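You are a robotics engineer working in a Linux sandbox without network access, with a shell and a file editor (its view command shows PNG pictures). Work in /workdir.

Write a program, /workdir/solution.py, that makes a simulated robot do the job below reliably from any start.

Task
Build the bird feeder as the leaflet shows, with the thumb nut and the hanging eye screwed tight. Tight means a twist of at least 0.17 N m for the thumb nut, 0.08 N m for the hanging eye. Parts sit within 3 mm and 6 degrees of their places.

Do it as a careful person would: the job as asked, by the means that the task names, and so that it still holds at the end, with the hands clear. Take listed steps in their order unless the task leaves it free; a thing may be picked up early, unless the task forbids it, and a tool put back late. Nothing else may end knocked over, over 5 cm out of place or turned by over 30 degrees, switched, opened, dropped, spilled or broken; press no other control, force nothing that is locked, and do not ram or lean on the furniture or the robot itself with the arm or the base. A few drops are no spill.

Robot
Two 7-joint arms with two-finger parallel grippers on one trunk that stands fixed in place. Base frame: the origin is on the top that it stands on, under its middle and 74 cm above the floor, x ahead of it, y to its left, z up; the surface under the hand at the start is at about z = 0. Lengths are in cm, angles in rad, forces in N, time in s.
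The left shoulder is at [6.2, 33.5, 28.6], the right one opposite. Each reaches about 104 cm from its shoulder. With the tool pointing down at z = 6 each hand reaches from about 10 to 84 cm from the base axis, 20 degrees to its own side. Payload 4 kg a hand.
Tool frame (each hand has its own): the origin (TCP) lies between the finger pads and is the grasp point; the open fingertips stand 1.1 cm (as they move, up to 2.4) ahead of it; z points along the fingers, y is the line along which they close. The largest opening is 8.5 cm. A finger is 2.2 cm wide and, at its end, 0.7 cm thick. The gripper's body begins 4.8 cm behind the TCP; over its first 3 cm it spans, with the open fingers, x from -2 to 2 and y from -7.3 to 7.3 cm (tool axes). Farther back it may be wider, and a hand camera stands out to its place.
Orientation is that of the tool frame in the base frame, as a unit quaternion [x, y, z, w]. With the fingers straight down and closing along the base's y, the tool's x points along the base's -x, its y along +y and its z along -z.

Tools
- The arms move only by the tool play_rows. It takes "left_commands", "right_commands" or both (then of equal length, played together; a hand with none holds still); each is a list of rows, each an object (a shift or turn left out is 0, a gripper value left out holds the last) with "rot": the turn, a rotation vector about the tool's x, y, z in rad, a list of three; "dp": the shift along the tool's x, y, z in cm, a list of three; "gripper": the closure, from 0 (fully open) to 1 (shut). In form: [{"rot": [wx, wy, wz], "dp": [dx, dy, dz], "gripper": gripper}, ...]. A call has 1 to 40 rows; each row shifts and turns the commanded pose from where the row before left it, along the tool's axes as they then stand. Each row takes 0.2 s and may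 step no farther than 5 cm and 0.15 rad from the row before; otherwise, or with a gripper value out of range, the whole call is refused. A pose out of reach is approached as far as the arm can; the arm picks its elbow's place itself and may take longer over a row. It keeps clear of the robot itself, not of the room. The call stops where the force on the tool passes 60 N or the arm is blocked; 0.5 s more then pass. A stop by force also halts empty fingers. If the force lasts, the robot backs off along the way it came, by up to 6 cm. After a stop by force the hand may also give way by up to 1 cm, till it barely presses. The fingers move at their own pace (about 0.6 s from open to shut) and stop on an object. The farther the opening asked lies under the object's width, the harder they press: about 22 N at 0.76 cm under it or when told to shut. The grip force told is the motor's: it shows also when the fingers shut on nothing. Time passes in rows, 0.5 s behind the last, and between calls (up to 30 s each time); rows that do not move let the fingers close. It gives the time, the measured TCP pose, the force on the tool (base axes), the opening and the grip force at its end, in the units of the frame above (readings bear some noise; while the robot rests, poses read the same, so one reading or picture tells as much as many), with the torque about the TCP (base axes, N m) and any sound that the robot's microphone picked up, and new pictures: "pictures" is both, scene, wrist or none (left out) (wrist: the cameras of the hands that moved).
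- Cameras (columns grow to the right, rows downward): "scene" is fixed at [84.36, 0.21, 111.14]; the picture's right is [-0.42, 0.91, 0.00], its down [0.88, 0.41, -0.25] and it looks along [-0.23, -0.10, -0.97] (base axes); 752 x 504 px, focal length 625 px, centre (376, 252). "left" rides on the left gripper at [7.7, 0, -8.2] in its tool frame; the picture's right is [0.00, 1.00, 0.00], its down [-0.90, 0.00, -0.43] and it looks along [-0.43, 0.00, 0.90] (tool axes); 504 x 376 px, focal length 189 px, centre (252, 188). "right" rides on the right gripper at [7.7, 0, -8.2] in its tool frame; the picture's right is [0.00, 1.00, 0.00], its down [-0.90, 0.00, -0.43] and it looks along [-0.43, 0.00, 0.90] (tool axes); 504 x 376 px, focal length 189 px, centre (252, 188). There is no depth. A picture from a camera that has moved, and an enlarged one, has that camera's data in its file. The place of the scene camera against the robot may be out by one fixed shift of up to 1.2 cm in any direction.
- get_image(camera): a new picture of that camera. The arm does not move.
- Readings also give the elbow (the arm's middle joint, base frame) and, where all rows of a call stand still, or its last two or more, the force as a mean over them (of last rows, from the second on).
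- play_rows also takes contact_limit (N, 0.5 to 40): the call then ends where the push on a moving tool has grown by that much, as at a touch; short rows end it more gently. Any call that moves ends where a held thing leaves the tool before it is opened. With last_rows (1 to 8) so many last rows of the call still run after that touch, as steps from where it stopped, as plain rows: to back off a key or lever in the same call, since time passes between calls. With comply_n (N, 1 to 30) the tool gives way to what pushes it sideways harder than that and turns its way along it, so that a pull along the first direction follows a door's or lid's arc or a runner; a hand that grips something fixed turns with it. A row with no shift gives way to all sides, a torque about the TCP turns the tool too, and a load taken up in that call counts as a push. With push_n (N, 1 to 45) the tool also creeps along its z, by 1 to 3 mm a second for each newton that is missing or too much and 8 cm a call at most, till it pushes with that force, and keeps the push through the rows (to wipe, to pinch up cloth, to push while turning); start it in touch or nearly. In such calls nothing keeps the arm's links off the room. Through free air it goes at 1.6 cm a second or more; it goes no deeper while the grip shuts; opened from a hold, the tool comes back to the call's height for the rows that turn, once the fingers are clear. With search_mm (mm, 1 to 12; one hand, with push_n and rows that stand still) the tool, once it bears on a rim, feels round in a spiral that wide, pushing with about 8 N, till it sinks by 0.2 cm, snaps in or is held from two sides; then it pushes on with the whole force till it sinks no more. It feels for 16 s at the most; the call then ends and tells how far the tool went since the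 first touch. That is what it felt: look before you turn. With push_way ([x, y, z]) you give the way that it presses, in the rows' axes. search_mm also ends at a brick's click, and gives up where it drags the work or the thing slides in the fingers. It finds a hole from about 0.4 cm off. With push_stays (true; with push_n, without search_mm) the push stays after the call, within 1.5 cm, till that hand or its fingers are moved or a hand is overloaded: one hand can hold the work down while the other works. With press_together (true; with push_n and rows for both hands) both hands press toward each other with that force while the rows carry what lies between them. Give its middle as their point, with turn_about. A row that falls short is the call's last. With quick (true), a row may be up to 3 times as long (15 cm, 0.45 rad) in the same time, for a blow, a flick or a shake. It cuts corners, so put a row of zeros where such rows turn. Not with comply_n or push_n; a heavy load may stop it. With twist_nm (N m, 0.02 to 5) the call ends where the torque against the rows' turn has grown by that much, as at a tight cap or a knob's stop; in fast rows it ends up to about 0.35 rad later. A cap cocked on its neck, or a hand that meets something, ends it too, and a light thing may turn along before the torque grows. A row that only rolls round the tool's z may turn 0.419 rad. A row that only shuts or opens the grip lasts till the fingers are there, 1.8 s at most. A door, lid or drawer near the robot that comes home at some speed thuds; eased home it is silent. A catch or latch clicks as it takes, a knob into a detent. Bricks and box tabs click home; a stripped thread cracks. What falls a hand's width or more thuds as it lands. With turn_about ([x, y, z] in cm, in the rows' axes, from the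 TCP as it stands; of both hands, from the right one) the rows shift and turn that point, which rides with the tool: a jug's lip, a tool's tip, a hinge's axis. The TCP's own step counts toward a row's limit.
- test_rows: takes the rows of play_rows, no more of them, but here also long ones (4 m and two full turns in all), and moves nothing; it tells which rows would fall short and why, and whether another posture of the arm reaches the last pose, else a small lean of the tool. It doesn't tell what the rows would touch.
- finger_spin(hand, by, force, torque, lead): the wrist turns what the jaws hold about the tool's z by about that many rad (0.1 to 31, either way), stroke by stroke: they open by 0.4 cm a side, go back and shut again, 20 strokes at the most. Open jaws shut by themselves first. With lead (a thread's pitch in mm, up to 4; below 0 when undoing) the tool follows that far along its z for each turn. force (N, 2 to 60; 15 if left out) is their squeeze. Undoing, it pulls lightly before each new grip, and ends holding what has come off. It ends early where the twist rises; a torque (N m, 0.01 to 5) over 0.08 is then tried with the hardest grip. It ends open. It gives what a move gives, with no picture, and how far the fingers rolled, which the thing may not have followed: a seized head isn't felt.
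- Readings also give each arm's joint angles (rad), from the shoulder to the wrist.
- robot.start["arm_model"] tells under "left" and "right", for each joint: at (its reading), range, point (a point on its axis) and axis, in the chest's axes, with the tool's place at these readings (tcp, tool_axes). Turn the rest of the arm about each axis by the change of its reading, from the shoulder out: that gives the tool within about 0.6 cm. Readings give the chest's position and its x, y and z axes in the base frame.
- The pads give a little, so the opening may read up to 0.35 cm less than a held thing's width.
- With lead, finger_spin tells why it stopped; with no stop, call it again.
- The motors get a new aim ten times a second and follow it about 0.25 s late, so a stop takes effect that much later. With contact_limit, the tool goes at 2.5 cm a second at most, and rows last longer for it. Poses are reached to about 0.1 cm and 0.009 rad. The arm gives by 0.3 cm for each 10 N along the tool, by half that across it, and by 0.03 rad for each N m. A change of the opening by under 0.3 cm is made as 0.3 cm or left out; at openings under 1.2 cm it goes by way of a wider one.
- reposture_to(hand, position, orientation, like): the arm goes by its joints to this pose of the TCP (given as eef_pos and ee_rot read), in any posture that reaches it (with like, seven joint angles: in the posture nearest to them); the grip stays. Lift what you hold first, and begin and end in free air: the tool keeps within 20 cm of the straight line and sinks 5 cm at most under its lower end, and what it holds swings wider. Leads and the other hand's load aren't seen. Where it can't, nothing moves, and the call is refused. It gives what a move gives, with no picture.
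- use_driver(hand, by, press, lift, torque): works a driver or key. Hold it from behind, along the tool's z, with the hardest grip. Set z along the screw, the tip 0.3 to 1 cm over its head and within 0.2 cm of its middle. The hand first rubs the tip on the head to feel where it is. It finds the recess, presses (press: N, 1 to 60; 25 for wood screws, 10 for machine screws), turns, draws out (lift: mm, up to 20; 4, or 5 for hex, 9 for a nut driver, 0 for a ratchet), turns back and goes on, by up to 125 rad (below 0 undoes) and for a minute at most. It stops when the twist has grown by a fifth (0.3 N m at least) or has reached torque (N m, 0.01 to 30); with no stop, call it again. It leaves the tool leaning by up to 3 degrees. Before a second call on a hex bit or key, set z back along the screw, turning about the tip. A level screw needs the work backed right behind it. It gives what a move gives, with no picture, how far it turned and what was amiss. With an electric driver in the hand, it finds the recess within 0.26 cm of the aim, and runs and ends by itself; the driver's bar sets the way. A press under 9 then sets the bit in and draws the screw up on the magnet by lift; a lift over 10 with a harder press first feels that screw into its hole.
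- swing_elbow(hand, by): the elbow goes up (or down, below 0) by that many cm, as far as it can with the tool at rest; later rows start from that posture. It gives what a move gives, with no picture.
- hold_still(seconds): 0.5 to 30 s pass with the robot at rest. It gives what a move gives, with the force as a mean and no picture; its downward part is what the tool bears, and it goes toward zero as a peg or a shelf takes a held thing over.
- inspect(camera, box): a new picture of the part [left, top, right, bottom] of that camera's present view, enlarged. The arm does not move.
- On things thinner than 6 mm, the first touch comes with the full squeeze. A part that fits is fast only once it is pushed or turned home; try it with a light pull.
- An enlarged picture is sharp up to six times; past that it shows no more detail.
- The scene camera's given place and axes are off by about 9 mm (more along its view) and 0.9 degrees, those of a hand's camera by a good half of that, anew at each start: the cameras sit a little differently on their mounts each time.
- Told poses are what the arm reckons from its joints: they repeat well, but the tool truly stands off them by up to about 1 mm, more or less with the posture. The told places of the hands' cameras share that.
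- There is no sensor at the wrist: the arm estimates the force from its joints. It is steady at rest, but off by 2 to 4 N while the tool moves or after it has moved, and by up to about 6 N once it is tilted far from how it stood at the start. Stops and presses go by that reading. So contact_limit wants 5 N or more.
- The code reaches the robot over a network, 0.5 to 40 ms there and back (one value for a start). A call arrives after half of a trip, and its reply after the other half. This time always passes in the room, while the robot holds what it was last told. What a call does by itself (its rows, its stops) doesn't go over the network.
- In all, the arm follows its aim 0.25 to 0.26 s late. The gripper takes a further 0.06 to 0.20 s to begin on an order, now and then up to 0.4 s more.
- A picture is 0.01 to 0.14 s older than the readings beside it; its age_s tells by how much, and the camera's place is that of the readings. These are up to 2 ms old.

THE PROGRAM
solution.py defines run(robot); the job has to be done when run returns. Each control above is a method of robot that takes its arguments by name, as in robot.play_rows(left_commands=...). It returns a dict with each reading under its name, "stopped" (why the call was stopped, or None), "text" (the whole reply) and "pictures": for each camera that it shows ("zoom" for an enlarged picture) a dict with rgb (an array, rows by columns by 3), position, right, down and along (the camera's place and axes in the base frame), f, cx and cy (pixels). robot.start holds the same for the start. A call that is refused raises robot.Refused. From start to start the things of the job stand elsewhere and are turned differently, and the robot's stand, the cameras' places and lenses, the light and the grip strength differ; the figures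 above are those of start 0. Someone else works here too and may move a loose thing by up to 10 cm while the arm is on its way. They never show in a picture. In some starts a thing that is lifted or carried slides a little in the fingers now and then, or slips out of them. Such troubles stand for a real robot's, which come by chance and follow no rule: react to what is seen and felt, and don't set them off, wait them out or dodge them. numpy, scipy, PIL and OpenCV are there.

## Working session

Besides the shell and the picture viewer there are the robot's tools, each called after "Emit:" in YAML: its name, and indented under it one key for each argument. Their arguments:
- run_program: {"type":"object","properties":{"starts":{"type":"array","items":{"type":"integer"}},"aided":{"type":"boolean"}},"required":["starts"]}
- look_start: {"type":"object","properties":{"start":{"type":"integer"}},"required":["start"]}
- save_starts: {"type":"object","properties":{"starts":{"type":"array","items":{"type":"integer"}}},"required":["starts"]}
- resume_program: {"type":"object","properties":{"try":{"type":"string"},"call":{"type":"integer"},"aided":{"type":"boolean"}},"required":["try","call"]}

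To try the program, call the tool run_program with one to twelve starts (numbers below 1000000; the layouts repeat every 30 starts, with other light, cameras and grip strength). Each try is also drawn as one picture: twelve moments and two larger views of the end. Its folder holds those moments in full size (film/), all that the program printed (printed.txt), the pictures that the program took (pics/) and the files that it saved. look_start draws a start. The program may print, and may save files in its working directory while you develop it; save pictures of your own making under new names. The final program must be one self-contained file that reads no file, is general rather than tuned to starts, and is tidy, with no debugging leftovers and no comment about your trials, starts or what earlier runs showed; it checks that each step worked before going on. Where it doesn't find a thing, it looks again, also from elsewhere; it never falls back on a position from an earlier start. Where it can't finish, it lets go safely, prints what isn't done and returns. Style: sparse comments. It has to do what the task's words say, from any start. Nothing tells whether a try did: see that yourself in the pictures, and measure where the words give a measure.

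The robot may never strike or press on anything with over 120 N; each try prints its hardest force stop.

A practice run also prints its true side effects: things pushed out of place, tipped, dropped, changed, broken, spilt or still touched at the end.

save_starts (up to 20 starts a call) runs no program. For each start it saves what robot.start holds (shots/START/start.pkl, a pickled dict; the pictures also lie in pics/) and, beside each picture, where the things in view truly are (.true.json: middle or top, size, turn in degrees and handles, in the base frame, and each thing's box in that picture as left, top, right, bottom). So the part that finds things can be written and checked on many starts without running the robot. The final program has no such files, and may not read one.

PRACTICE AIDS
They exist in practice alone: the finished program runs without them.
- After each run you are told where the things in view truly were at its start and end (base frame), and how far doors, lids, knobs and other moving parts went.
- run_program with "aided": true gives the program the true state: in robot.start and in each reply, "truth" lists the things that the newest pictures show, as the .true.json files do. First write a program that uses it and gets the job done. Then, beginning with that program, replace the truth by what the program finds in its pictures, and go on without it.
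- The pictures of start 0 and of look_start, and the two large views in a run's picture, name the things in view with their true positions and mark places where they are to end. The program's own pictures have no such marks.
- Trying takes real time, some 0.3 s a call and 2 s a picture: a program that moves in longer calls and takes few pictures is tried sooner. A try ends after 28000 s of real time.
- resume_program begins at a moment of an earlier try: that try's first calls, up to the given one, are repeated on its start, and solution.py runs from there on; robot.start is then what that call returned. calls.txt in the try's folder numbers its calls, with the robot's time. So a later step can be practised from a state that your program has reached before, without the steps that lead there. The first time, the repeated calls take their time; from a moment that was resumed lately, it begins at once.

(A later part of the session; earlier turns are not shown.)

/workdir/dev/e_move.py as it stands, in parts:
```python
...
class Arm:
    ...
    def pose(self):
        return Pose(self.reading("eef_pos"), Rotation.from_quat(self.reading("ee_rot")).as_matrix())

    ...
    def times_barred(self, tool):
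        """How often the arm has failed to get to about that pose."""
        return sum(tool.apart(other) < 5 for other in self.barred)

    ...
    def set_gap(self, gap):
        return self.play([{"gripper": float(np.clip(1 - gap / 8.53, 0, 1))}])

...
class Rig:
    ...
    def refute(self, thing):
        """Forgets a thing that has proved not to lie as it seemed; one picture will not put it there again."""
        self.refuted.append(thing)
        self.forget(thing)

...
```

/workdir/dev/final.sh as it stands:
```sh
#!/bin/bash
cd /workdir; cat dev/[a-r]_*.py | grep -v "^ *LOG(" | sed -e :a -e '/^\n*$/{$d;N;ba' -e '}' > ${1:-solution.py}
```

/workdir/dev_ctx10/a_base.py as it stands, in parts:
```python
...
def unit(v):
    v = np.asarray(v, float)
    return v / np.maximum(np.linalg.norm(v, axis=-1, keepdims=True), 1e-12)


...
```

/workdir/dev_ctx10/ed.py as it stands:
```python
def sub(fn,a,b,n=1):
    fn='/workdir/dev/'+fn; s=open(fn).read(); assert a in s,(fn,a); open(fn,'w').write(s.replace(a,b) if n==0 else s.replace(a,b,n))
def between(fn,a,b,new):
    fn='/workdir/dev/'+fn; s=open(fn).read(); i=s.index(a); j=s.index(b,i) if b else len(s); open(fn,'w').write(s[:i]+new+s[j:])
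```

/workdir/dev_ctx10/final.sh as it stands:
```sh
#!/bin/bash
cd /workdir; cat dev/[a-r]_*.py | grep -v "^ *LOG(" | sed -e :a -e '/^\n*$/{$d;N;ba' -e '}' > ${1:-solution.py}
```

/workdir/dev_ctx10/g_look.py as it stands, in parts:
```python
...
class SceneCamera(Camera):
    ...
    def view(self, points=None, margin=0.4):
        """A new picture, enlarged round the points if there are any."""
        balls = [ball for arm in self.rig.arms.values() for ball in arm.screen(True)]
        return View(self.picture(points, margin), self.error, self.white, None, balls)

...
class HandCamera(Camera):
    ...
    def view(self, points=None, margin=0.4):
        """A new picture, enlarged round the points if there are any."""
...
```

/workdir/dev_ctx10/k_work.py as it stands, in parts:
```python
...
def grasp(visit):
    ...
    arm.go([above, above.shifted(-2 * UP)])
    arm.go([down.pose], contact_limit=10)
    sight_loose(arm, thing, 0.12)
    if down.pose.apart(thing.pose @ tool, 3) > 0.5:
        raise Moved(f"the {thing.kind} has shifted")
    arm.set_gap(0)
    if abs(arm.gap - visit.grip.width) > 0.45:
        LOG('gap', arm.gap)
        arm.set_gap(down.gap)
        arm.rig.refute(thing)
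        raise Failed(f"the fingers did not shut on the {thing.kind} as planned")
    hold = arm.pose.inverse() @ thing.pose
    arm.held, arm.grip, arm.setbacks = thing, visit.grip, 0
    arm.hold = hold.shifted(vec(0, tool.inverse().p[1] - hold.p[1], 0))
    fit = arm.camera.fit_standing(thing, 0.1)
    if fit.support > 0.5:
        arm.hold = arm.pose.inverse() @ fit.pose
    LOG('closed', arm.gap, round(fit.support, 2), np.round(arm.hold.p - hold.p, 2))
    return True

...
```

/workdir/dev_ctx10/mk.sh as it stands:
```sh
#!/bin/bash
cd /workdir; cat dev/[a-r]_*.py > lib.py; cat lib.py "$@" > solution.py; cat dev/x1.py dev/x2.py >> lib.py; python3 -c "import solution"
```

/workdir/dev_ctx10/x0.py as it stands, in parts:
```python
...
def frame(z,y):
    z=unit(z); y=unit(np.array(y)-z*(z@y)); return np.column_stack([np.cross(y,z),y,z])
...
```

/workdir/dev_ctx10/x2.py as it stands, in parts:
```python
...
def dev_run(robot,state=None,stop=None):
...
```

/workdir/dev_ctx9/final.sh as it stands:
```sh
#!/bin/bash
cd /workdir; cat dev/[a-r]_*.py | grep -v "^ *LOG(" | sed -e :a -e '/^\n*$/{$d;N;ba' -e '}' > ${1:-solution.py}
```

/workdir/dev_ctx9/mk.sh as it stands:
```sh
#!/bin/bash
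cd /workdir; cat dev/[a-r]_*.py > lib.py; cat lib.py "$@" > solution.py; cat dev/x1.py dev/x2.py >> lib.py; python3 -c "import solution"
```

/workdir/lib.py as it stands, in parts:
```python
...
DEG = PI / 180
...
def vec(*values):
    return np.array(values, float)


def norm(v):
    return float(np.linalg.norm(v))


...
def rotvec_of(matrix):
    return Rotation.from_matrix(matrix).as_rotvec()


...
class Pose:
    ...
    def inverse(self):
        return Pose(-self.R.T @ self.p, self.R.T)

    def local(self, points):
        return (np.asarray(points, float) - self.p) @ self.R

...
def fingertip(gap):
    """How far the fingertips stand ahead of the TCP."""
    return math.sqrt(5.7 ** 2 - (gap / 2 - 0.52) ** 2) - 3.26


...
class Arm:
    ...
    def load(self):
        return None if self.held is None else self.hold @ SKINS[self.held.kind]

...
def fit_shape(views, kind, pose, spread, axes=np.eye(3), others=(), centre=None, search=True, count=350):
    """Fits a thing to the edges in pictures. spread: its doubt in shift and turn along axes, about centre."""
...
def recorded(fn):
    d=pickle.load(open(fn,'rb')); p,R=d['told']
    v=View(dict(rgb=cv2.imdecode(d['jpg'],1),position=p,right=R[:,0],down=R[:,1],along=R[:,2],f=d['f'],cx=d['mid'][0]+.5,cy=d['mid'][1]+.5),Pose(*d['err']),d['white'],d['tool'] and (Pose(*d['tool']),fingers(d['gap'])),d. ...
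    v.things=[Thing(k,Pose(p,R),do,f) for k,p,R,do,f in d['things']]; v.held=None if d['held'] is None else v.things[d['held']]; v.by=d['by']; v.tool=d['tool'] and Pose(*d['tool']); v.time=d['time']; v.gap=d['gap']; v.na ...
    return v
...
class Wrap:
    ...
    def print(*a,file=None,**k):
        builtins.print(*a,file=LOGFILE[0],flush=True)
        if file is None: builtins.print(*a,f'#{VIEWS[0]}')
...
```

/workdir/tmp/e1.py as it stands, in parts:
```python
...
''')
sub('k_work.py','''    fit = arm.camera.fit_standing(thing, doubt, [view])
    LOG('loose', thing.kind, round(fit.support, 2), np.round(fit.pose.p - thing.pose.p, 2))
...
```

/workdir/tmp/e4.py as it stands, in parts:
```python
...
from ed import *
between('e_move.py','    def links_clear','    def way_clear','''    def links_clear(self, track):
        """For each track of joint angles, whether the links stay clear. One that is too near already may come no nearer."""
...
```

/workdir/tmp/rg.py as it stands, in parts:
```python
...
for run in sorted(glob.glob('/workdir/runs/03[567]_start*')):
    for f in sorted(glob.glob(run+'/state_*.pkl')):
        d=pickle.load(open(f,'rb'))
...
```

```bash
cd /workdir && python3 - <<'E'
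import glob,re,collections
C=collections.Counter(); fails=[]
for f in sorted(glob.glob('/workdir/runs/0[34]*/log.txt')):
    if int(f.split('/')[-2][:3])<35: continue
    k=None
    for l in open(f):
        w=l.split()
        if not w: continue
        if w[0]=='TAKE': k=w[1]
        elif w[0]=='closed' and k: C[k,round(float(w[1])*2.5)/2.5]+=1
        elif w[0]=='gap' and k: fails.append((f.split('/')[-2],k,w[1]))
print(sorted(C.items())); print(fails)
E
grep -n "def fit_held" -A32 dev/g_look.py; grep -n "def fit_shape" -A62 dev/f_see.py
```

```text
[(('cone', 1.6), 71), (('eye', 0.4), 72), (('eye', 2.0), 35), (('eye', 2.8), 72), (('nut', 2.4), 85), (('perch', 1.2), 35), (('perch', 1.6), 1), (('perch', 4.8), 333), (('perch', 5.2), 18), (('ring', 5.6), 114), (('ring', 6.0), 38), (('roof', 2.0), 2), (('roof', 2.4), 74), (('tube', 4.8), 138), (('tube', 5.2), 3)]
[('039_start343', 'eye', '1.92'), ('046_start523', 'eye', '1.92'), ('046_start523', 'eye', '0.56'), ('046_start523', 'eye', '0.56')]
200:    def fit_held(self, view=None):
201-        """Fits the thing between the fingers, as near as may be to where it sat before."""
202-        arm, others, tips = self.arm, self.beside(self.arm.held), vec(0, 0, 1.2)
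203-        view = view or self.close_up(arm.held.kind, arm.pose @ arm.hold, 0.9)
204-
205-        def fit(doubt):
206-            spread = doubt * vec(0.25, 0.06, 0.25, 0.015, 0.08, 0.02)
207-            return fit_shape([view], arm.held.kind, arm.pose @ arm.hold, spread, arm.pose.R, others, arm.pose @ tips, doubt > 0.5)
208-
209-        best, pivot, sight = fit(0.1), arm.hold.local(tips), unit(arm.pose @ tips - view.frame.p)
210-        for doubt in (1.0, 2.5):
211-            loose = fit(doubt) if best.support < 0.92 else best
212-            if loose.support > best.support + 0.05 + 0.2 * min(abs((loose.pose @ pivot - best.pose @ pivot) @ sight), 0.5):
213-                best = loose
214-        if arm.held.kind == "ring":
215-            best.pose = best.pose @ port_turn(view, Thing("ring", best.pose))
216-        return best
217-
218-    def calibrate(self, thing):
219-        """Finds how the camera sits on its mount, from views of one thing all round."""
220-        arm = self.arm
221-        top = max((thing.pose @ SKINS[thing.kind])[:, 2].max(), 8)
222-        sightings, seen = [], Thing(thing.kind, thing.pose)
223-
224-        def look(doubt):
225-            views = [self.view(seen.pose @ SKINS[seen.kind], 2.5 * doubt)]
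226-            if seen.kind == "base":
227-                views.insert(0, self.view(seen.pose @ DISH, 2.5 * doubt))
228-            return views[0], fit_shape(views, seen.kind, seen.pose, [doubt, doubt, 0.5, 0.012, 0.012, 0.05], others=self.beside(thing))
229-
230-        def sight():
231-            if not sightings:
232-                fit = look(0.7 + thing.doubt)[1]
176:def fit_shape(views, kind, pose, spread, axes=np.eye(3), others=(), centre=None, search=True, count=350):
177-    """Fits a thing to the edges in pictures. spread: its doubt in shift and turn along axes, about centre."""
178-    centre = pose @ BOUNDS[kind][0] if centre is None else centre
179-    basis = np.kron(np.eye(2), axes) * spread
180-    others = [thing for thing in others if thing.kind != "trunk"]
181-    x = np.zeros(6)
182-
183-    def posed(x):
184-        twist = basis @ x
185-        return pose.turned(twist[3:], centre).shifted(twist[:3])
186-
187-    def in_views(x, edges):
188-        now, pivot = posed(x), centre + (basis @ x)[:3]
189-        for view, (points, ways, painted) in zip(views, edges):
190-            if len(points):
191-                pixels, normals, motion = edge_motion(view, now @ points, ways @ now.R.T, pivot)
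192-                yield view, pixels, normals, painted, motion @ basis
193-
194-    random = np.random.default_rng(0)
195-    for size in (1.0, 0.3) if search else ():
196-        edges = [seen_edges(view, Thing(kind, posed(x)), others, count // 2) for view in views]
197-        profiles = []
198-        for view, pixels, normals, painted, motion in in_views(x, edges):
199-            typical = np.median(np.linalg.norm(motion, axis=1)) * size
200-            reach = int(np.clip(3.5 * typical, 5, 120))
201-            clear = view.edge_profiles(pixels, normals, reach, kind, painted)[1]
202-            profiles.append((clear.astype(np.float32), motion, reach, typical))
203-        if not profiles:
204-            return Fit(pose)
205-        mean, scatter = np.zeros(6), np.eye(6) * size ** 2
206-        for blur in (0.14, 0.1, 0.07, 0.04):
207-            trials = np.vstack([mean, random.multivariate_normal(mean, scatter * 1.5, 1500)])
208-            score = -0.002 * ((x + trials) ** 2).sum(1)
209-            for clear, motion, reach, typical in profiles:
210-                soft = cv2.dilate(clear, np.ones((1, 1 + 2 * int(blur * typical)), np.uint8))
211-                soft = cv2.GaussianBlur(soft, (0, 1), max(0.6, blur * typical / 2))
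212-                index = np.clip(np.rint(trials @ motion.T).astype(int) + reach, 0, 2 * reach)
213-                score += soft[np.arange(len(soft)), index].sum(1) / sum(len(p[0]) for p in profiles)
214-            elite = trials[np.argsort(-score)[:25]]
215-            mean, scatter = elite[:3].mean(0), np.cov(elite.T) + np.eye(6) * (blur * size / 3) ** 2
216-        x = x + mean
217-    for width, fresh in ((4, True), (2.5, False), (1.5, True), (1.2, False)):
218-        if fresh:
219-            edges = [seen_edges(view, Thing(kind, posed(x)), others, count) for view in views]
220-        found = []
221-        for view, pixels, normals, painted, motion in in_views(x, edges):
222-            coarse = max(1.0, view.scale(centre) * (0.055 if kind == "nut" else 0.028))
223-            offsets, clear = strongest_edges(view, pixels, normals, width * coarse, kind, painted)
224-            found.append((offsets / coarse, clear, motion / coarse))
225-        if not found:
226-            return Fit(pose)
227-        offsets, clear, motion = (np.concatenate(part) for part in zip(*found))
228-        step = np.zeros(6)
229-        for _ in range(6):
230-            weight = 0.3 * clear ** 2 / (1 + ((offsets - motion @ step) / (0.6 * width)) ** 2) ** 2
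231-            normal = motion.T @ (motion * weight[:, None])
232-            step = np.linalg.solve(normal + np.eye(6), motion.T @ (weight * offsets) - x)
233-        x = x + step
234-    support = np.mean(np.clip(clear / 0.55, 0, 1) ** 2 * (np.abs(offsets - motion @ step) < 1.3))
235-    back = np.linalg.inv(basis)
236-    return Fit(posed(x), float(support), len(offsets), centre + (basis @ x)[:3], back.T @ normal @ back)
237-
238-
```

```bash
cd /workdir && cat > tmp/eg.py <<'E'
import sys,glob,re; sys.path[:0]=['/workdir','/workdir/dev']
from lib import *
rows=[]
for f in sorted(glob.glob('/workdir/runs/0[345]*/log.txt')):
    run=f[:-8]
    if int(f.split('/')[-2][:3])<int(sys.argv[1]): continue
    k=None
    for l in open(f):
        w=l.split()
        if not w: continue
        if w[0]=='TAKE': k=w[1]
        elif k=='eye' and ((w[0]=='closed' and float(w[1])>2.4) or w[0]=='gap'):
            n=int(w[-1][1:])-(w[0]=='closed')
            try: d=pickle.load(open(f'{run}/v_{n:03d}.pkl','rb'))
            except Exception: continue
            tool=Pose(*d['tool']); e=[Pose(p,R) for kk,p,R,_,_ in d['things'] if kk=='eye'][0]
            x,y,z=tool.local(e@vec(0,0,2.56))
            rows.append((round(fingertip(2.7)-z,1),round(x,1),round(math.asin(tool.R[2,0])/DEG/10)*10,int(np.sign(tool.R[:2,0]@e.R[:2,2])),w[0]))
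import collections
for r,c in sorted(collections.Counter(rows).items()): print(r,c)
E
python3 tmp/eg.py 35; grep -n "def fingertip" -A4 dev/*.py | head -8
```

```text
(0.3, -0.8, 60, -1, 'closed') 1
(0.3, 0.6, -40, 1, 'closed') 4
(0.3, 0.7, -40, 1, 'closed') 8
(0.3, 0.8, -40, 1, 'closed') 4
(0.3, 0.9, -40, 1, 'closed') 1
(0.4, -0.9, 60, -1, 'closed') 1
(0.4, -0.8, 60, -1, 'closed') 4
(0.4, -0.7, 60, -1, 'closed') 1
(0.4, 0.7, -40, 1, 'closed') 6
(0.4, 0.7, -40, 1, 'gap') 1
(0.4, 0.8, -40, 1, 'closed') 16
(0.4, 0.8, -40, 1, 'gap') 1
(0.4, 0.9, -50, 1, 'gap') 1
(0.4, 0.9, -40, 1, 'closed') 4
(0.4, 0.9, -40, 1, 'gap') 1
(0.5, -0.9, 60, -1, 'closed') 1
(0.5, -0.8, 60, -1, 'closed') 6
(0.5, -0.7, 60, -1, 'closed') 2
(0.5, 0.7, -50, 1, 'closed') 1
(0.5, 0.7, -40, 1, 'closed') 2
(0.5, 0.8, -40, 1, 'closed') 5
(0.5, 0.9, -40, 1, 'closed') 1
(0.5, 1.0, -40, 1, 'closed') 2
(0.6, 0.6, -40, 1, 'closed') 1
(0.7, 0.2, 0, -1, 'closed') 1
dev/c_solid.py:152:def fingertip(gap):
dev/c_solid.py-153-    """How far the fingertips stand ahead of the TCP."""
dev/c_solid.py-154-    return math.sqrt(5.7 ** 2 - (gap / 2 - 0.52) ** 2) - 3.26
dev/c_solid.py-155-
dev/c_solid.py-156-
```

```bash
cd /workdir && cat > tmp/sl.py <<'E'
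import sys,glob,re; sys.path[:0]=['/workdir','/workdir/dev']
from lib import *
tips=vec(0,0,1.2)
for f in sorted(glob.glob('/workdir/runs/0[345]*/log.txt')):
    run=f[:-8]
    if int(f.split('/')[-2][:3])<37: continue
    for l in open(f):
        w=l.replace('[',' ').replace(']',' ').split()
        if w and w[0]=='hold' and (norm(np.array(w[2:5],float))>0.15 or abs(float(w[6]))>2.5):
            try: v=recorded(f'{run}/v_{int(w[-1][1:]):03d}.pkl')
            except Exception: continue
            if v.held is None: continue
            k=v.held.kind
            st=[pickle.load(open(s,'rb')) for s in sorted(glob.glob(run+'/state_*.pkl'))]
            prev=[n for n in range(int(w[-1][1:])-1,0,-1)][:12]
            hold=None
            for d in st:
                a=d['arms'][v.name]
                if a['hold'] and d['state']['time']<=v.time and d['things'][a['held']][0]==k and v.time-d['state']['time']<60: hold=Pose(*a['hold'])
            if hold is None: continue
            others=[t for t in v.things if t is not v.held]
            def fit(start,doubt,sp=vec(0.25,0.06,0.25,0.015,0.08,0.02)):
                return fit_shape([v],k,start,doubt*sp,v.tool.R,others,v.tool@tips,doubt>0.5)
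            def s(F):
                h=v.tool.inverse()@F.pose; pv=hold.local(tips); return f"{F.support:.2f} {np.round(h@pv-tips,2)[[0,2]]} {rotvec_of(h.R@hold.R.T)[1]/DEG:.1f}"
            a=fit(v.tool@hold,1.0); b=fit(a.pose,0.6); c=fit(v.tool@hold,1.0,vec(.25,.06,.25,.005,.01,.005))
            print(run[-12:].replace('start',''),w[-1],k,w[1],w[6],'|',s(a),'|',s(b),'|',s(c))
E
OMP_NUM_THREADS=1 python3 tmp/sl.py
```

```text
/037_14 #195 nut 0.98 0.4 | 0.97 [0.13 0.22] 0.4 | 0.98 [0.12 0.24] 0.3 | 0.98 [0.13 0.23] 0.0
/037_24 #56 perch 0.92 -1.8 | 0.92 [-0.02  0.34] -1.8 | 0.93 [-0.02  0.35] -1.7 | 0.61 [-0.14  0.45] -0.1
/037_24 #69 perch 0.92 -0.5 | 0.92 [0.39 0.31] -0.5 | 0.92 [0.39 0.31] -0.5 | 0.90 [0.39 0.32] -0.2
/037_24 #182 roof 0.96 0.2 | 0.95 [0.02 0.49] 0.2 | 0.95 [0.02 0.49] 0.2 | 0.95 [0.02 0.49] 0.2
/037_26 #154 ring 0.74 -3.7 | 0.74 [0.2  0.04] -3.7 | 0.74 [0.2  0.04] -3.7 | 0.45 [ 0.19 -0.06] -0.8
/037_26 #166 tube 0.93 -3.6 | 0.93 [0.17 0.02] -3.6 | 0.93 [0.17 0.02] -3.6 | 0.93 [0.17 0.02] -3.4
/037_28 #92 perch 1.0 -0.5 | 0.99 [ 0.01 -0.02] -0.2 | 1.00 [ 0.02 -0.02] -0.2 | 0.99 [ 0. -0.] -0.0
/037_28 #95 perch 0.91 -0.5 | 0.92 [0.06 0.21] -0.5 | 0.90 [0.06 0.22] -0.5 | 0.46 [0.02 0.26] 0.1
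/037_28 #194 nut 1.0 1. | 0.99 [-0.06  0.08] -0.2 | 0.99 [-0.08  0.11] -0.3 | 0.99 [-0.07  0.09] -0.0
038_302 #111 cone 0.56 -1.2 | 0.37 [0.08 0.09] 9.4 | 0.54 [0.08 0.09] 11.9 | 0.58 [-0.08 -0.03] -0.0
038_303 #193 nut 0.98 1.5 | 0.98 [-0.13  0.12] 1.6 | 0.98 [-0.16  0.15] 1.8 | 0.99 [-0.15  0.14] 0.1
038_304 #195 nut 0.99 1.1 | 0.99 [-0.11  0.17] 1.0 | 0.99 [-0.14  0.21] 1.1 | 0.99 [-0.12  0.19] 0.0
038_308 #53 perch 0.93 0.3 | 0.94 [-0.  0.] -0.0 | 0.93 [-0.  0.] -0.0 | 0.92 [ 0. -0.] 0.0
038_308 #95 perch 0.91 -0.2 | 0.91 [0.1  0.24] -0.2 | 0.91 [0.09 0.24] -0.2 | 0.90 [0.09 0.24] -0.1
038_308 #110 cone 0.94 -4.9 | 0.94 [ 0.04 -0.01] -5.2 | 0.94 [ 0.04 -0.01] -5.3 | 0.78 [-0.08  0.11] -0.3
038_308 #113 cone 0.95 -5.2 | 0.94 [ 0.09 -0.24] -5.1 | 0.95 [ 0.09 -0.24] -5.2 | 0.84 [-0.06 -0.08] -0.2
038_308 #142 ring 0.79 -4.4 | 0.79 [-0.02 -0.03] -4.4 | 0.78 [-0.02 -0.03] -4.4 | 0.48 [-0.02 -0.16] -1.2
038_308 #174 ring 0.82 -3.6 | 0.82 [ 0.1  -0.02] -4.1 | 0.82 [ 0.1  -0.02] -4.1 | 0.61 [ 0.09 -0.04] -0.9
038_308 #198 roof 0.86 -1.4 | 0.86 [0.29 0.6 ] -1.4 | 0.86 [0.3  0.61] -1.5 | 0.86 [0.28 0.6 ] -1.1
038_308 #200 roof 0.85 0.1 | 0.85 [0.41 1.06] -1.4 | 0.85 [0.41 1.07] -1.5 | 0.86 [0.39 1.04] -0.9
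038_308 #225 eye 0.92 2.7 | 0.91 [0.03 0.13] 2.5 | 0.90 [0.02 0.14] 2.6 | 0.93 [0.03 0.1 ] 0.3
038_316 #64 perch 0.95 -0.6 | 0.95 [-0.  0.] 0.0 | 0.94 [-0.  0.] 0.0 | 0.95 [-0.  0.] 0.0
038_316 #80 perch 0.96 -0.2 | 0.97 [0.11 0.26] -0.2 | 0.98 [0.11 0.27] -0.2 | 0.95 [0.11 0.26] -0.1
038_316 #82 perch 0.84 1.9 | 0.84 [0.16 0.24] 1.8 | 0.85 [0.16 0.24] 2.4 | 0.84 [0.15 0.24] 0.0
038_316 #139 tube 0.82 -0.9 | 0.82 [ 0.23 -0.1 ] -0.6 | 0.83 [ 0.23 -0.11] -0.6 | 0.84 [ 0.22 -0.09] -0.4
038_316 #169 tube 0.92 -1. | 0.92 [0.04 0.13] -0.7 | 0.92 [0.04 0.14] -0.7 | 0.92 [0.03 0.15] -0.6
038_316 #254 eye 0.94 4.6 | 0.93 [-0.14  0.08] 4.6 | 0.99 [-0.15  0.09] 4.6 | 0.68 [-0.34  0.38] 0.4
038_321 #112 cone 0.8 13.7 | 0.33 [0.11 0.1 ] 8.9 | 0.52 [0.12 0.1 ] 11.6 | 0.53 [-0.05 -0.02] 0.0
038_329 #61 perch 0.91 -0.6 | 0.91 [0.29 0.38] -0.6 | 0.92 [0.28 0.38] -0.6 | 0.93 [0.28 0.39] -0.3
038_329 #207 perch 0.9 -3. | 0.90 [-0.  0.] -0.0 | 0.89 [-0.  0.] -0.0 | 0.89 [-0.  0.] -0.0
038_329 #356 ring 0.77 -3.2 | 0.76 [ 0.19 -0.04] -2.5 | 0.76 [ 0.19 -0.04] -2.5 | 0.75 [ 0.19 -0.05] -2.1
038_329 #428 roof 0.78 0.8 | 0.78 [0.22 0.65] 0.9 | 0.79 [0.23 0.65] 0.8 | 0.79 [0.24 0.65] 0.6
038_329 #439 nut 0.88 -0.2 | 0.87 [-0.07  0.08] 0.3 | 0.89 [-0.08  0.1 ] 0.3 | 0.89 [-0.06  0.07] 0.0
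038_329 #478 eye 0.93 3.1 | 0.93 [-0.15 -0.  ] 3.1 | 0.92 [-0.17  0.01] 3.3 | 0.84 [-0.05  0.06] -0.1
038_337 #103 perch 0.98 -3.5 | 0.98 [ 0. -0.] -0.0 | 0.98 [ 0. -0.] -0.0 | 0.98 [ 0. -0.] -0.0
038_337 #234 eye 0.95 -1.5 | 0.94 [-0.    0.01] 0.0 | 0.95 [-0.    0.01] 0.0 | 0.95 [-0.  0.] -0.0
039_340 #56 perch 0.96 -0.9 | 0.96 [0.08 0.31] -0.9 | 0.96 [0.08 0.32] -0.9 | 0.94 [0.08 0.31] -0.1
039_340 #158 ring 0.82 -2.1 | 0.81 [0.13 0.09] -2.0 | 0.80 [0.13 0.08] -2.0 | 0.81 [0.13 0.07] -1.0
039_342 #58 perch 0.78 -2.3 | 0.70 [ 0.03 -0.12] -2.7 | 0.71 [ 0.03 -0.15] -3.2 | 0.62 [0.05 0.01] -0.0
039_342 #69 perch 0.91 -2.6 | 0.31 [-0.04 -0.2 ] 2.2 | 0.32 [-0.03 -0.21] 2.5 | 0.33 [-0.02 -0.26] 0.1
039_342 #203 nut 0.95 0.7 | 0.95 [-0.04  0.06] -0.3 | 0.94 [-0.05  0.08] -0.4 | 0.95 [-0.04  0.05] -0.0
039_346 #149 tube 0.85 0.2 | 0.84 [ 0.15 -0.12] 0.2 | 0.85 [ 0.15 -0.13] 0.2 | 0.85 [ 0.15 -0.12] 0.2
039_346 #212 nut 1.0 1.4 | 0.98 [-0.13  0.13] 1.5 | 0.99 [-0.16  0.16] 1.5 | 0.99 [-0.15  0.15] 0.1
039_346 #248 eye 0.94 -15.1 | 0.78 [0.17 0.08] -4.2 | 0.82 [0.25 0.13] -6.6 | 0.93 [-0.01  0.07] -0.1
039_347 #113 cone 0.87 -0.2 | 0.87 [-0.12  0.06] -0.5 | 0.85 [-0.12  0.07] -0.5 | 0.91 [-0.1   0.02] -0.2
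039_355 #224 nut 0.89 2.2 | 0.92 [-0.07  0.08] 0.6 | 0.92 [-0.08  0.1 ] 0.7 | 0.91 [-0.07  0.08] 0.0
039_389 #108 perch 0.91 4.9 | 0.68 [0.09 0.13] 2.2 | 0.88 [0.16 0.18] 4.7 | 0.79 [0.04 0.06] -0.0
039_389 #211 nut 0.88 0.5 | 0.90 [-0.1   0.12] 0.5 | 0.93 [-0.13  0.15] 0.5 | 0.92 [-0.1   0.12] 0.0
040_360 #126 ring 0.79 -4. | 0.80 [0.1  0.03] -3.9 | 0.79 [0.1  0.03] -4.0 | 0.57 [ 0.08 -0.01] -1.6
040_360 #141 ring 0.77 -3.6 | 0.77 [ 0.17 -0.02] -3.6 | 0.75 [ 0.18 -0.03] -3.6 | 0.57 [ 0.15 -0.06] -1.4
040_360 #207 roof 0.85 -0.5 | 0.85 [0.   0.01] -0.1 | 0.84 [0.   0.01] -0.1 | 0.85 [0. 0.] -0.0
040_366 #175 ring 0.76 -3.5 | 0.77 [0.2  0.01] -3.5 | 0.78 [0.2  0.01] -3.4 | 0.54 [ 0.18 -0.07] -1.3
040_366 #252 eye 1.0 3.5 | 1.00 [-0.03  0.05] 3.5 | 1.00 [-0.03  0.05] 3.5 | 0.82 [-0.08  0.15] 0.8
040_375 #162 ring 0.74 -5. | 0.74 [ 0.27 -0.09] -4.8 | 0.73 [ 0.28 -0.11] -4.8 | 0.40 [ 0.22 -0.23] -0.4
040_375 #239 nut 0.99 1.1 | 0.99 [-0.08  0.18] 1.1 | 0.98 [-0.11  0.23] 1.2 | 0.98 [-0.09  0.2 ] 0.1
040_375 #268 eye 1.0 -1.1 | 1.00 [0.21 0.06] -1.0 | 0.99 [0.22 0.04] -1.1 | 0.99 [0.16 0.1 ] -0.2
040_387 #82 perch 0.94 -0.4 | 0.93 [0.24 0.34] -0.4 | 0.94 [0.24 0.34] -0.4 | 0.94 [0.24 0.34] -0.2
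040_387 #222 eye 0.99 4.9 | 0.99 [-0.07  0.08] 4.9 | 0.99 [-0.08  0.08] 5.0 | 0.76 [-0.05  0.13] 0.6
040_388 #113 cone 0.81 -0. | 0.82 [ 0.02 -0.15] 0.1 | 0.82 [ 0.03 -0.17] -0.1 | 0.81 [ 0.03 -0.16] 0.1
040_419 #115 perch 0.75 6.5 | 0.68 [-0.02 -0.02] -0.2 | 0.68 [-0.02 -0.02] -0.2 | 0.76 [-0.03  0.01] 0.2
040_419 #210 nut 0.93 6.2 | 0.94 [-0.07  0.05] 1.1 | 0.94 [-0.09  0.06] 1.3 | 0.93 [-0.05  0.05] 0.0
040_419 #213 nut 0.95 2.2 | 0.90 [-0.07  0.03] 0.4 | 0.90 [-0.09  0.05] 0.7 | 0.90 [-0.08  0.05] 0.0
041_359 #227 nut 0.93 0.7 | 0.86 [-0.09  0.11] 1.9 | 0.89 [-0.12  0.15] 1.9 | 0.86 [-0.08  0.14] 0.0
041_360 #136 ring 0.77 -2.1 | 0.81 [0.07 0.11] -2.0 | 0.81 [0.07 0.11] -2.0 | 0.75 [0.07 0.13] -1.6
041_360 #163 ring 0.74 -2.3 | 0.77 [-0.  0.] -0.0 | 0.76 [-0.  0.] -0.0 | 0.75 [-0.  0.] 0.0
041_360 #231 eye 0.71 0.5 | 0.72 [0.25 0.18] 0.2 | 0.72 [0.26 0.19] 0.0 | 0.69 [0.26 0.18] 0.0
041_391 #182 roof 0.86 2.8 | 0.86 [-0.03  0.02] 2.8 | 0.85 [-0.03  0.02] 2.8 | 0.68 [ 0.06 -0.06] 0.8
041_394 #54 perch 0.95 -1.9 | 0.95 [-0.01  0.35] -1.9 | 0.95 [-0.01  0.35] -1.9 | 0.89 [-0.    0.35] -0.1
041_394 #154 ring 0.78 -3.4 | 0.78 [0.13 0.08] -3.4 | 0.78 [0.13 0.08] -3.4 | 0.53 [0.12 0.02] -1.3
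041_394 #218 eye 0.96 3.1 | 0.97 [-0.05 -0.07] 3.4 | 0.97 [-0.05 -0.08] 3.4 | 0.96 [-0.02 -0.12] 0.5
041_394 #243 eye 1.0 -1.4 | 1.00 [-0.12 -0.05] -1.4 | 1.00 [-0.12 -0.05] -1.4 | 0.98 [-0.2   0.02] -0.2
041_401 #179 roof 0.81 0.1 | 0.81 [0.15 0.57] 0.1 | 0.82 [0.15 0.57] 0.1 | 0.81 [0.15 0.57] 0.1
041_404 #56 perch 0.93 -0.4 | 0.95 [0.12 0.36] -0.4 | 0.95 [0.12 0.36] -0.4 | 0.94 [0.11 0.37] -0.2
041_404 #69 perch 0.82 -0.3 | 0.83 [0.24 0.21] -0.3 | 0.83 [0.24 0.21] -0.3 | 0.55 [0.21 0.26] 0.0
042_405 #71 perch 0.85 -2.9 | 0.86 [-0.05 -0.  ] -2.9 | 0.86 [-0.05 -0.  ] -3.0 | 0.82 [-0.04  0.01] -0.0
042_405 #72 perch 0.93 1.9 | 0.93 [0.01 0.  ] -1.0 | 0.93 [0.01 0.  ] -1.0 | 0.90 [0.01 0.  ] -0.0
042_406 #54 perch 0.85 -1.6 | 0.85 [0.4  0.42] -1.6 | 0.85 [0.4  0.43] -1.6 | 0.78 [0.39 0.44] -0.1
042_408 #48 perch 0.95 -0.6 | 0.95 [0.37 0.3 ] -0.6 | 0.95 [0.37 0.3 ] -0.6 | 0.95 [0.37 0.31] -0.2
042_410 #89 perch 0.9 -0.8 | 0.90 [ 0. -0.] -0.0 | 0.90 [ 0. -0.] -0.0 | 0.90 [ 0. -0.] -0.0
042_410 #277 roof 0.93 -0.1 | 0.94 [0.02 0.34] -0.1 | 0.93 [0.02 0.34] -0.1 | 0.95 [0.02 0.34] -0.1
042_410 #287 nut 1.0 1.6 | 1.00 [-0.05  0.06] -0.1 | 1.00 [-0.06  0.07] -0.2 | 1.00 [-0.05  0.05] -0.0
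042_415 #232 nut 0.88 0.9 | 0.89 [-0.05  0.06] 0.3 | 0.90 [-0.07  0.08] 0.5 | 0.89 [-0.05  0.06] 0.0
042_416 #156 cone 0.7 15.4 | 0.50 [ 0.11 -0.27] 1.3 | 0.53 [ 0.15 -0.33] 1.3 | 0.34 [-0.06 -0.04] 0.1
042_416 #252 nut 1.0 1.8 | 1.00 [-0.09  0.16] 1.8 | 1.00 [-0.12  0.2 ] 1.9 | 1.00 [-0.08  0.17] 0.0
046_529 #69 perch 0.93 -0.6 | 0.92 [0.11 0.31] -0.6 | 0.92 [0.11 0.31] -0.6 | 0.92 [0.11 0.31] -0.3
046_529 #129 ring 0.77 -2. | 0.77 [0.36 0.47] -2.0 | 0.78 [0.36 0.47] -2.0 | 0.72 [0.35 0.41] -0.5
046_529 #216 eye 0.99 4.6 | 0.99 [-0.06  0.02] 4.6 | 0.99 [-0.06  0.02] 4.7 | 0.68 [-0.04  0.07] 0.3
046_529 #227 eye 0.93 -4.3 | 1.00 [-0.34 -0.07] 0.3 | 0.97 [-0.37 -0.04] 0.6 | 1.00 [-0.32 -0.08] 0.1
046_529 #235 eye 1.0 4.4 | 0.97 [-0.25 -0.09] -0.1 | 0.96 [-0.27 -0.07] 0.1 | 1.00 [-0.29 -0.02] -0.0
```

```bash
cd /workdir && python3 - <<'E'
import sys; sys.path.insert(0,'/workdir/dev')
from ed import *
sub('g_look.py','''        def fit(doubt):
            spread = doubt * vec(0.25, 0.06, 0.25, 0.015, 0.08, 0.02)
            return fit_shape([view], arm.held.kind, arm.pose @ arm.hold, spread, arm.pose.R, others, arm.pose @ tips, doubt > 0.5)

        best, pivot, sight = fit(0.1), arm.hold.local(tips), unit(arm.pose @ tips - view.frame.p)
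        for doubt in (1.0, 2.5):
            loose = fit(doubt) if best.support < 0.92 else best
''','''        def fit(slid, turned):
            spread = vec(0.25, 0.06, 0.25, 0.015, 0.08, 0.02) * np.repeat([slid, turned], 3)
            return fit_shape([view], arm.held.kind, arm.pose @ arm.hold, spread, arm.pose.R, others, arm.pose @ tips, slid > 0.5)

        best, pivot, sight = fit(0.1, 0.1), arm.hold.local(tips), unit(arm.pose @ tips - view.frame.p)
        for doubts in ((1.0, 1.0), (1.0, 0.2), (2.5, 2.5)) if best.support < 0.92 else ():
            loose = fit(*doubts)
''')
sub('k_work.py','''        arm.set_gap(down.gap)
        arm.rig.refute(thing)
''','''        arm.set_gap(down.gap)
        arm.barred.append(down.pose)
        arm.rig.refute(thing)
''')
sub('e_move.py','''"""How often the arm has failed to get to about that pose."""''','''"""How often the arm has failed at about that pose."""''')
E
grep -n "def apart" -A4 dev/a_base.py; bash dev/mk.sh dev/x1.py dev/x2.py dev/t_all.py; cat dev/t_res.py; ls runs/046_start523/state_* | tail -12 | tr '\n' ' '
```

```text
108:    def apart(self, other, lever=15):
109-        """The distance to another pose, with a turn counted at a lever's end."""
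110-        return math.hypot(norm(other.p - self.p), lever * np.linalg.norm(other.R - self.R) / math.sqrt(2))
111-
112-    def steps_to(self, goal, step, swing):
def run(robot):
    n0=[0]
    def stop(rig,n):
        n0[0]+=1
        if n0[0]>1: raise SystemExit
    dev_run(robot,'/workdir/runs/026_start0/state_116.pkl',stop)
runs/046_start523/state_539.pkl runs/046_start523/state_557.pkl runs/046_start523/state_573.pkl runs/046_start523/state_595.pkl runs/046_start523/state_625.pkl runs/046_start523/state_642.pkl runs/046_start523/state_683.pkl runs/046_start523/state_701.pkl runs/046_start523/state_712.pkl runs/046_start523/state_730.pkl runs/046_start523/state_741.pkl runs/046_start523/state_755.pkl 
```

```bash
cd /workdir && cat > dev/t_res.py <<'E'
def run(robot):
    dev_run(robot,'/workdir/runs/046_start523/state_573.pkl')
E
bash dev/mk.sh dev/x1.py dev/x2.py dev/t_res.py; sed -n 572,575p runs/046_start523/calls.txt
```

```text
572 778.3 s play_rows
573 778.4 s get_image
574 778.4 s get_image
575 780.5 s reposture_to
```

Emit:
resume_program:
  try: "046_start523"
  call: 573

```text
start 523: the program ran to its end; ended at 1254 s after 290 calls; force stops 0; side effects: none; picture: runs/047_start523/film.png
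truly, at the start (base frame, cm): feeder base middle [46.9, -4.9, 11.3], turned -92.0 degrees; perch middle [50.6, -31.7, 2.3], turned 19.0 degrees; perch middle [75.9, -9.5, 2.3], turned -66.0 degrees; perch middle [68.7, -14.1, 3.5], turned -152.0 degrees; perch middle [37.3, -23.8, 2.3], turned -75.0 degrees; port ring middle [38.4, 15.3, 1.6], turned -49.0 degrees; seed tube middle [11.0, -5.0, 2.8], turned -22.0 degrees; port ring middle [31.4, 23.8, 1.6], turned 118.0 degrees; seed tube middle [30.8, -17.8, 2.8], turned 93.0 degrees; feeder roof middle [79.5, -32.6, 2.3], turned -59.0 degrees; thumb nut middle [31.2, 6.9, 0.8], turned -36.0 degrees; hanging eye middle [43.1, -31.9, 0.8], turned -47.0 degrees; leaflet middle [38.4, -50.6, 13.3], turned 145.0 degrees; perch holder middle [62.6, -18.8, 1.1], turned 115.0 degrees
truly, at the end (base frame, cm): feeder base middle [46.8, -5.0, 11.3], turned -99.0 degrees; perch middle [41.8, -8.6, 3.1], turned -54.0 degrees; perch middle [43.2, 0.0, 3.1], turned -145.0 degrees; perch middle [50.4, -10.1, 3.1], turned 36.0 degrees; perch middle [51.9, -1.4, 3.1], turned -54.0 degrees; seed cone middle [46.8, -5.0, 2.9], turned 42.0 degrees; port ring middle [46.9, -5.0, 2.4], turned -100.0 degrees; seed tube middle [46.9, -5.0, 6.0], turned 59.0 degrees; port ring middle [46.8, -5.1, 9.7], turned 80.0 degrees; seed tube middle [46.8, -5.0, 13.3], turned -7.0 degrees; feeder roof middle [46.8, -5.0, 17.7], turned -84.0 degrees; thumb nut middle [46.8, -5.0, 20.7], turned -94.0 degrees; hanging eye middle [46.8, -5.0, 23.8], turned 81.0 degrees; leaflet middle [38.4, -50.6, 13.3], turned 145.0 degrees
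Setback: the fingers did not shut on the eye as planned. #5
The feeder is built. #88
```

```bash
cd /workdir && grep "TAKE\|closed\|gap\|LAY\|stopped" runs/047_start523/log.txt | cut -c1-120; bash dev/final.sh && python3 -c "import solution" && grep -c LOG solution.py; cp solution.py tmp/final_048.py
```

```text
   TAKE eye left [27.  9.  1.] False 1.0 779.4 #1
   gap 0.56 #5
   TAKE eye left [27. 11.  1.] True 0.4 839.0 #13
   closed 1.95 0.93 [ 0.01 -0.06  0.02] #18
   TAKE eye right [27. -9.  1.] True 0.4 918.0 #31
   closed 1.95 0.92 [ 0.02  0.03 -0.02] #36
   TAKE eye left [27.  9.  1.] True 0.4 997.7 #52
   closed 1.95 0.89 [ 0.04 -0.14 -0.02] #57
   TAKE eye left [18. -7.  1.] False 1.0 1039.8 #64
   closed 2.72 0.67 [ 0.03 -0.17  0.06] #69
   LAY [27. -9.  0.] 0 #70
   TAKE eye left [27. -9.  1.] False 1.0 1076.5 #75
   closed 0.56 0.92 [0.   0.02 0.03] #80
   stopped: stopped in row 2 (left hand): the torque grew by the amount asked; the commanded pose is now the measured on
0
```

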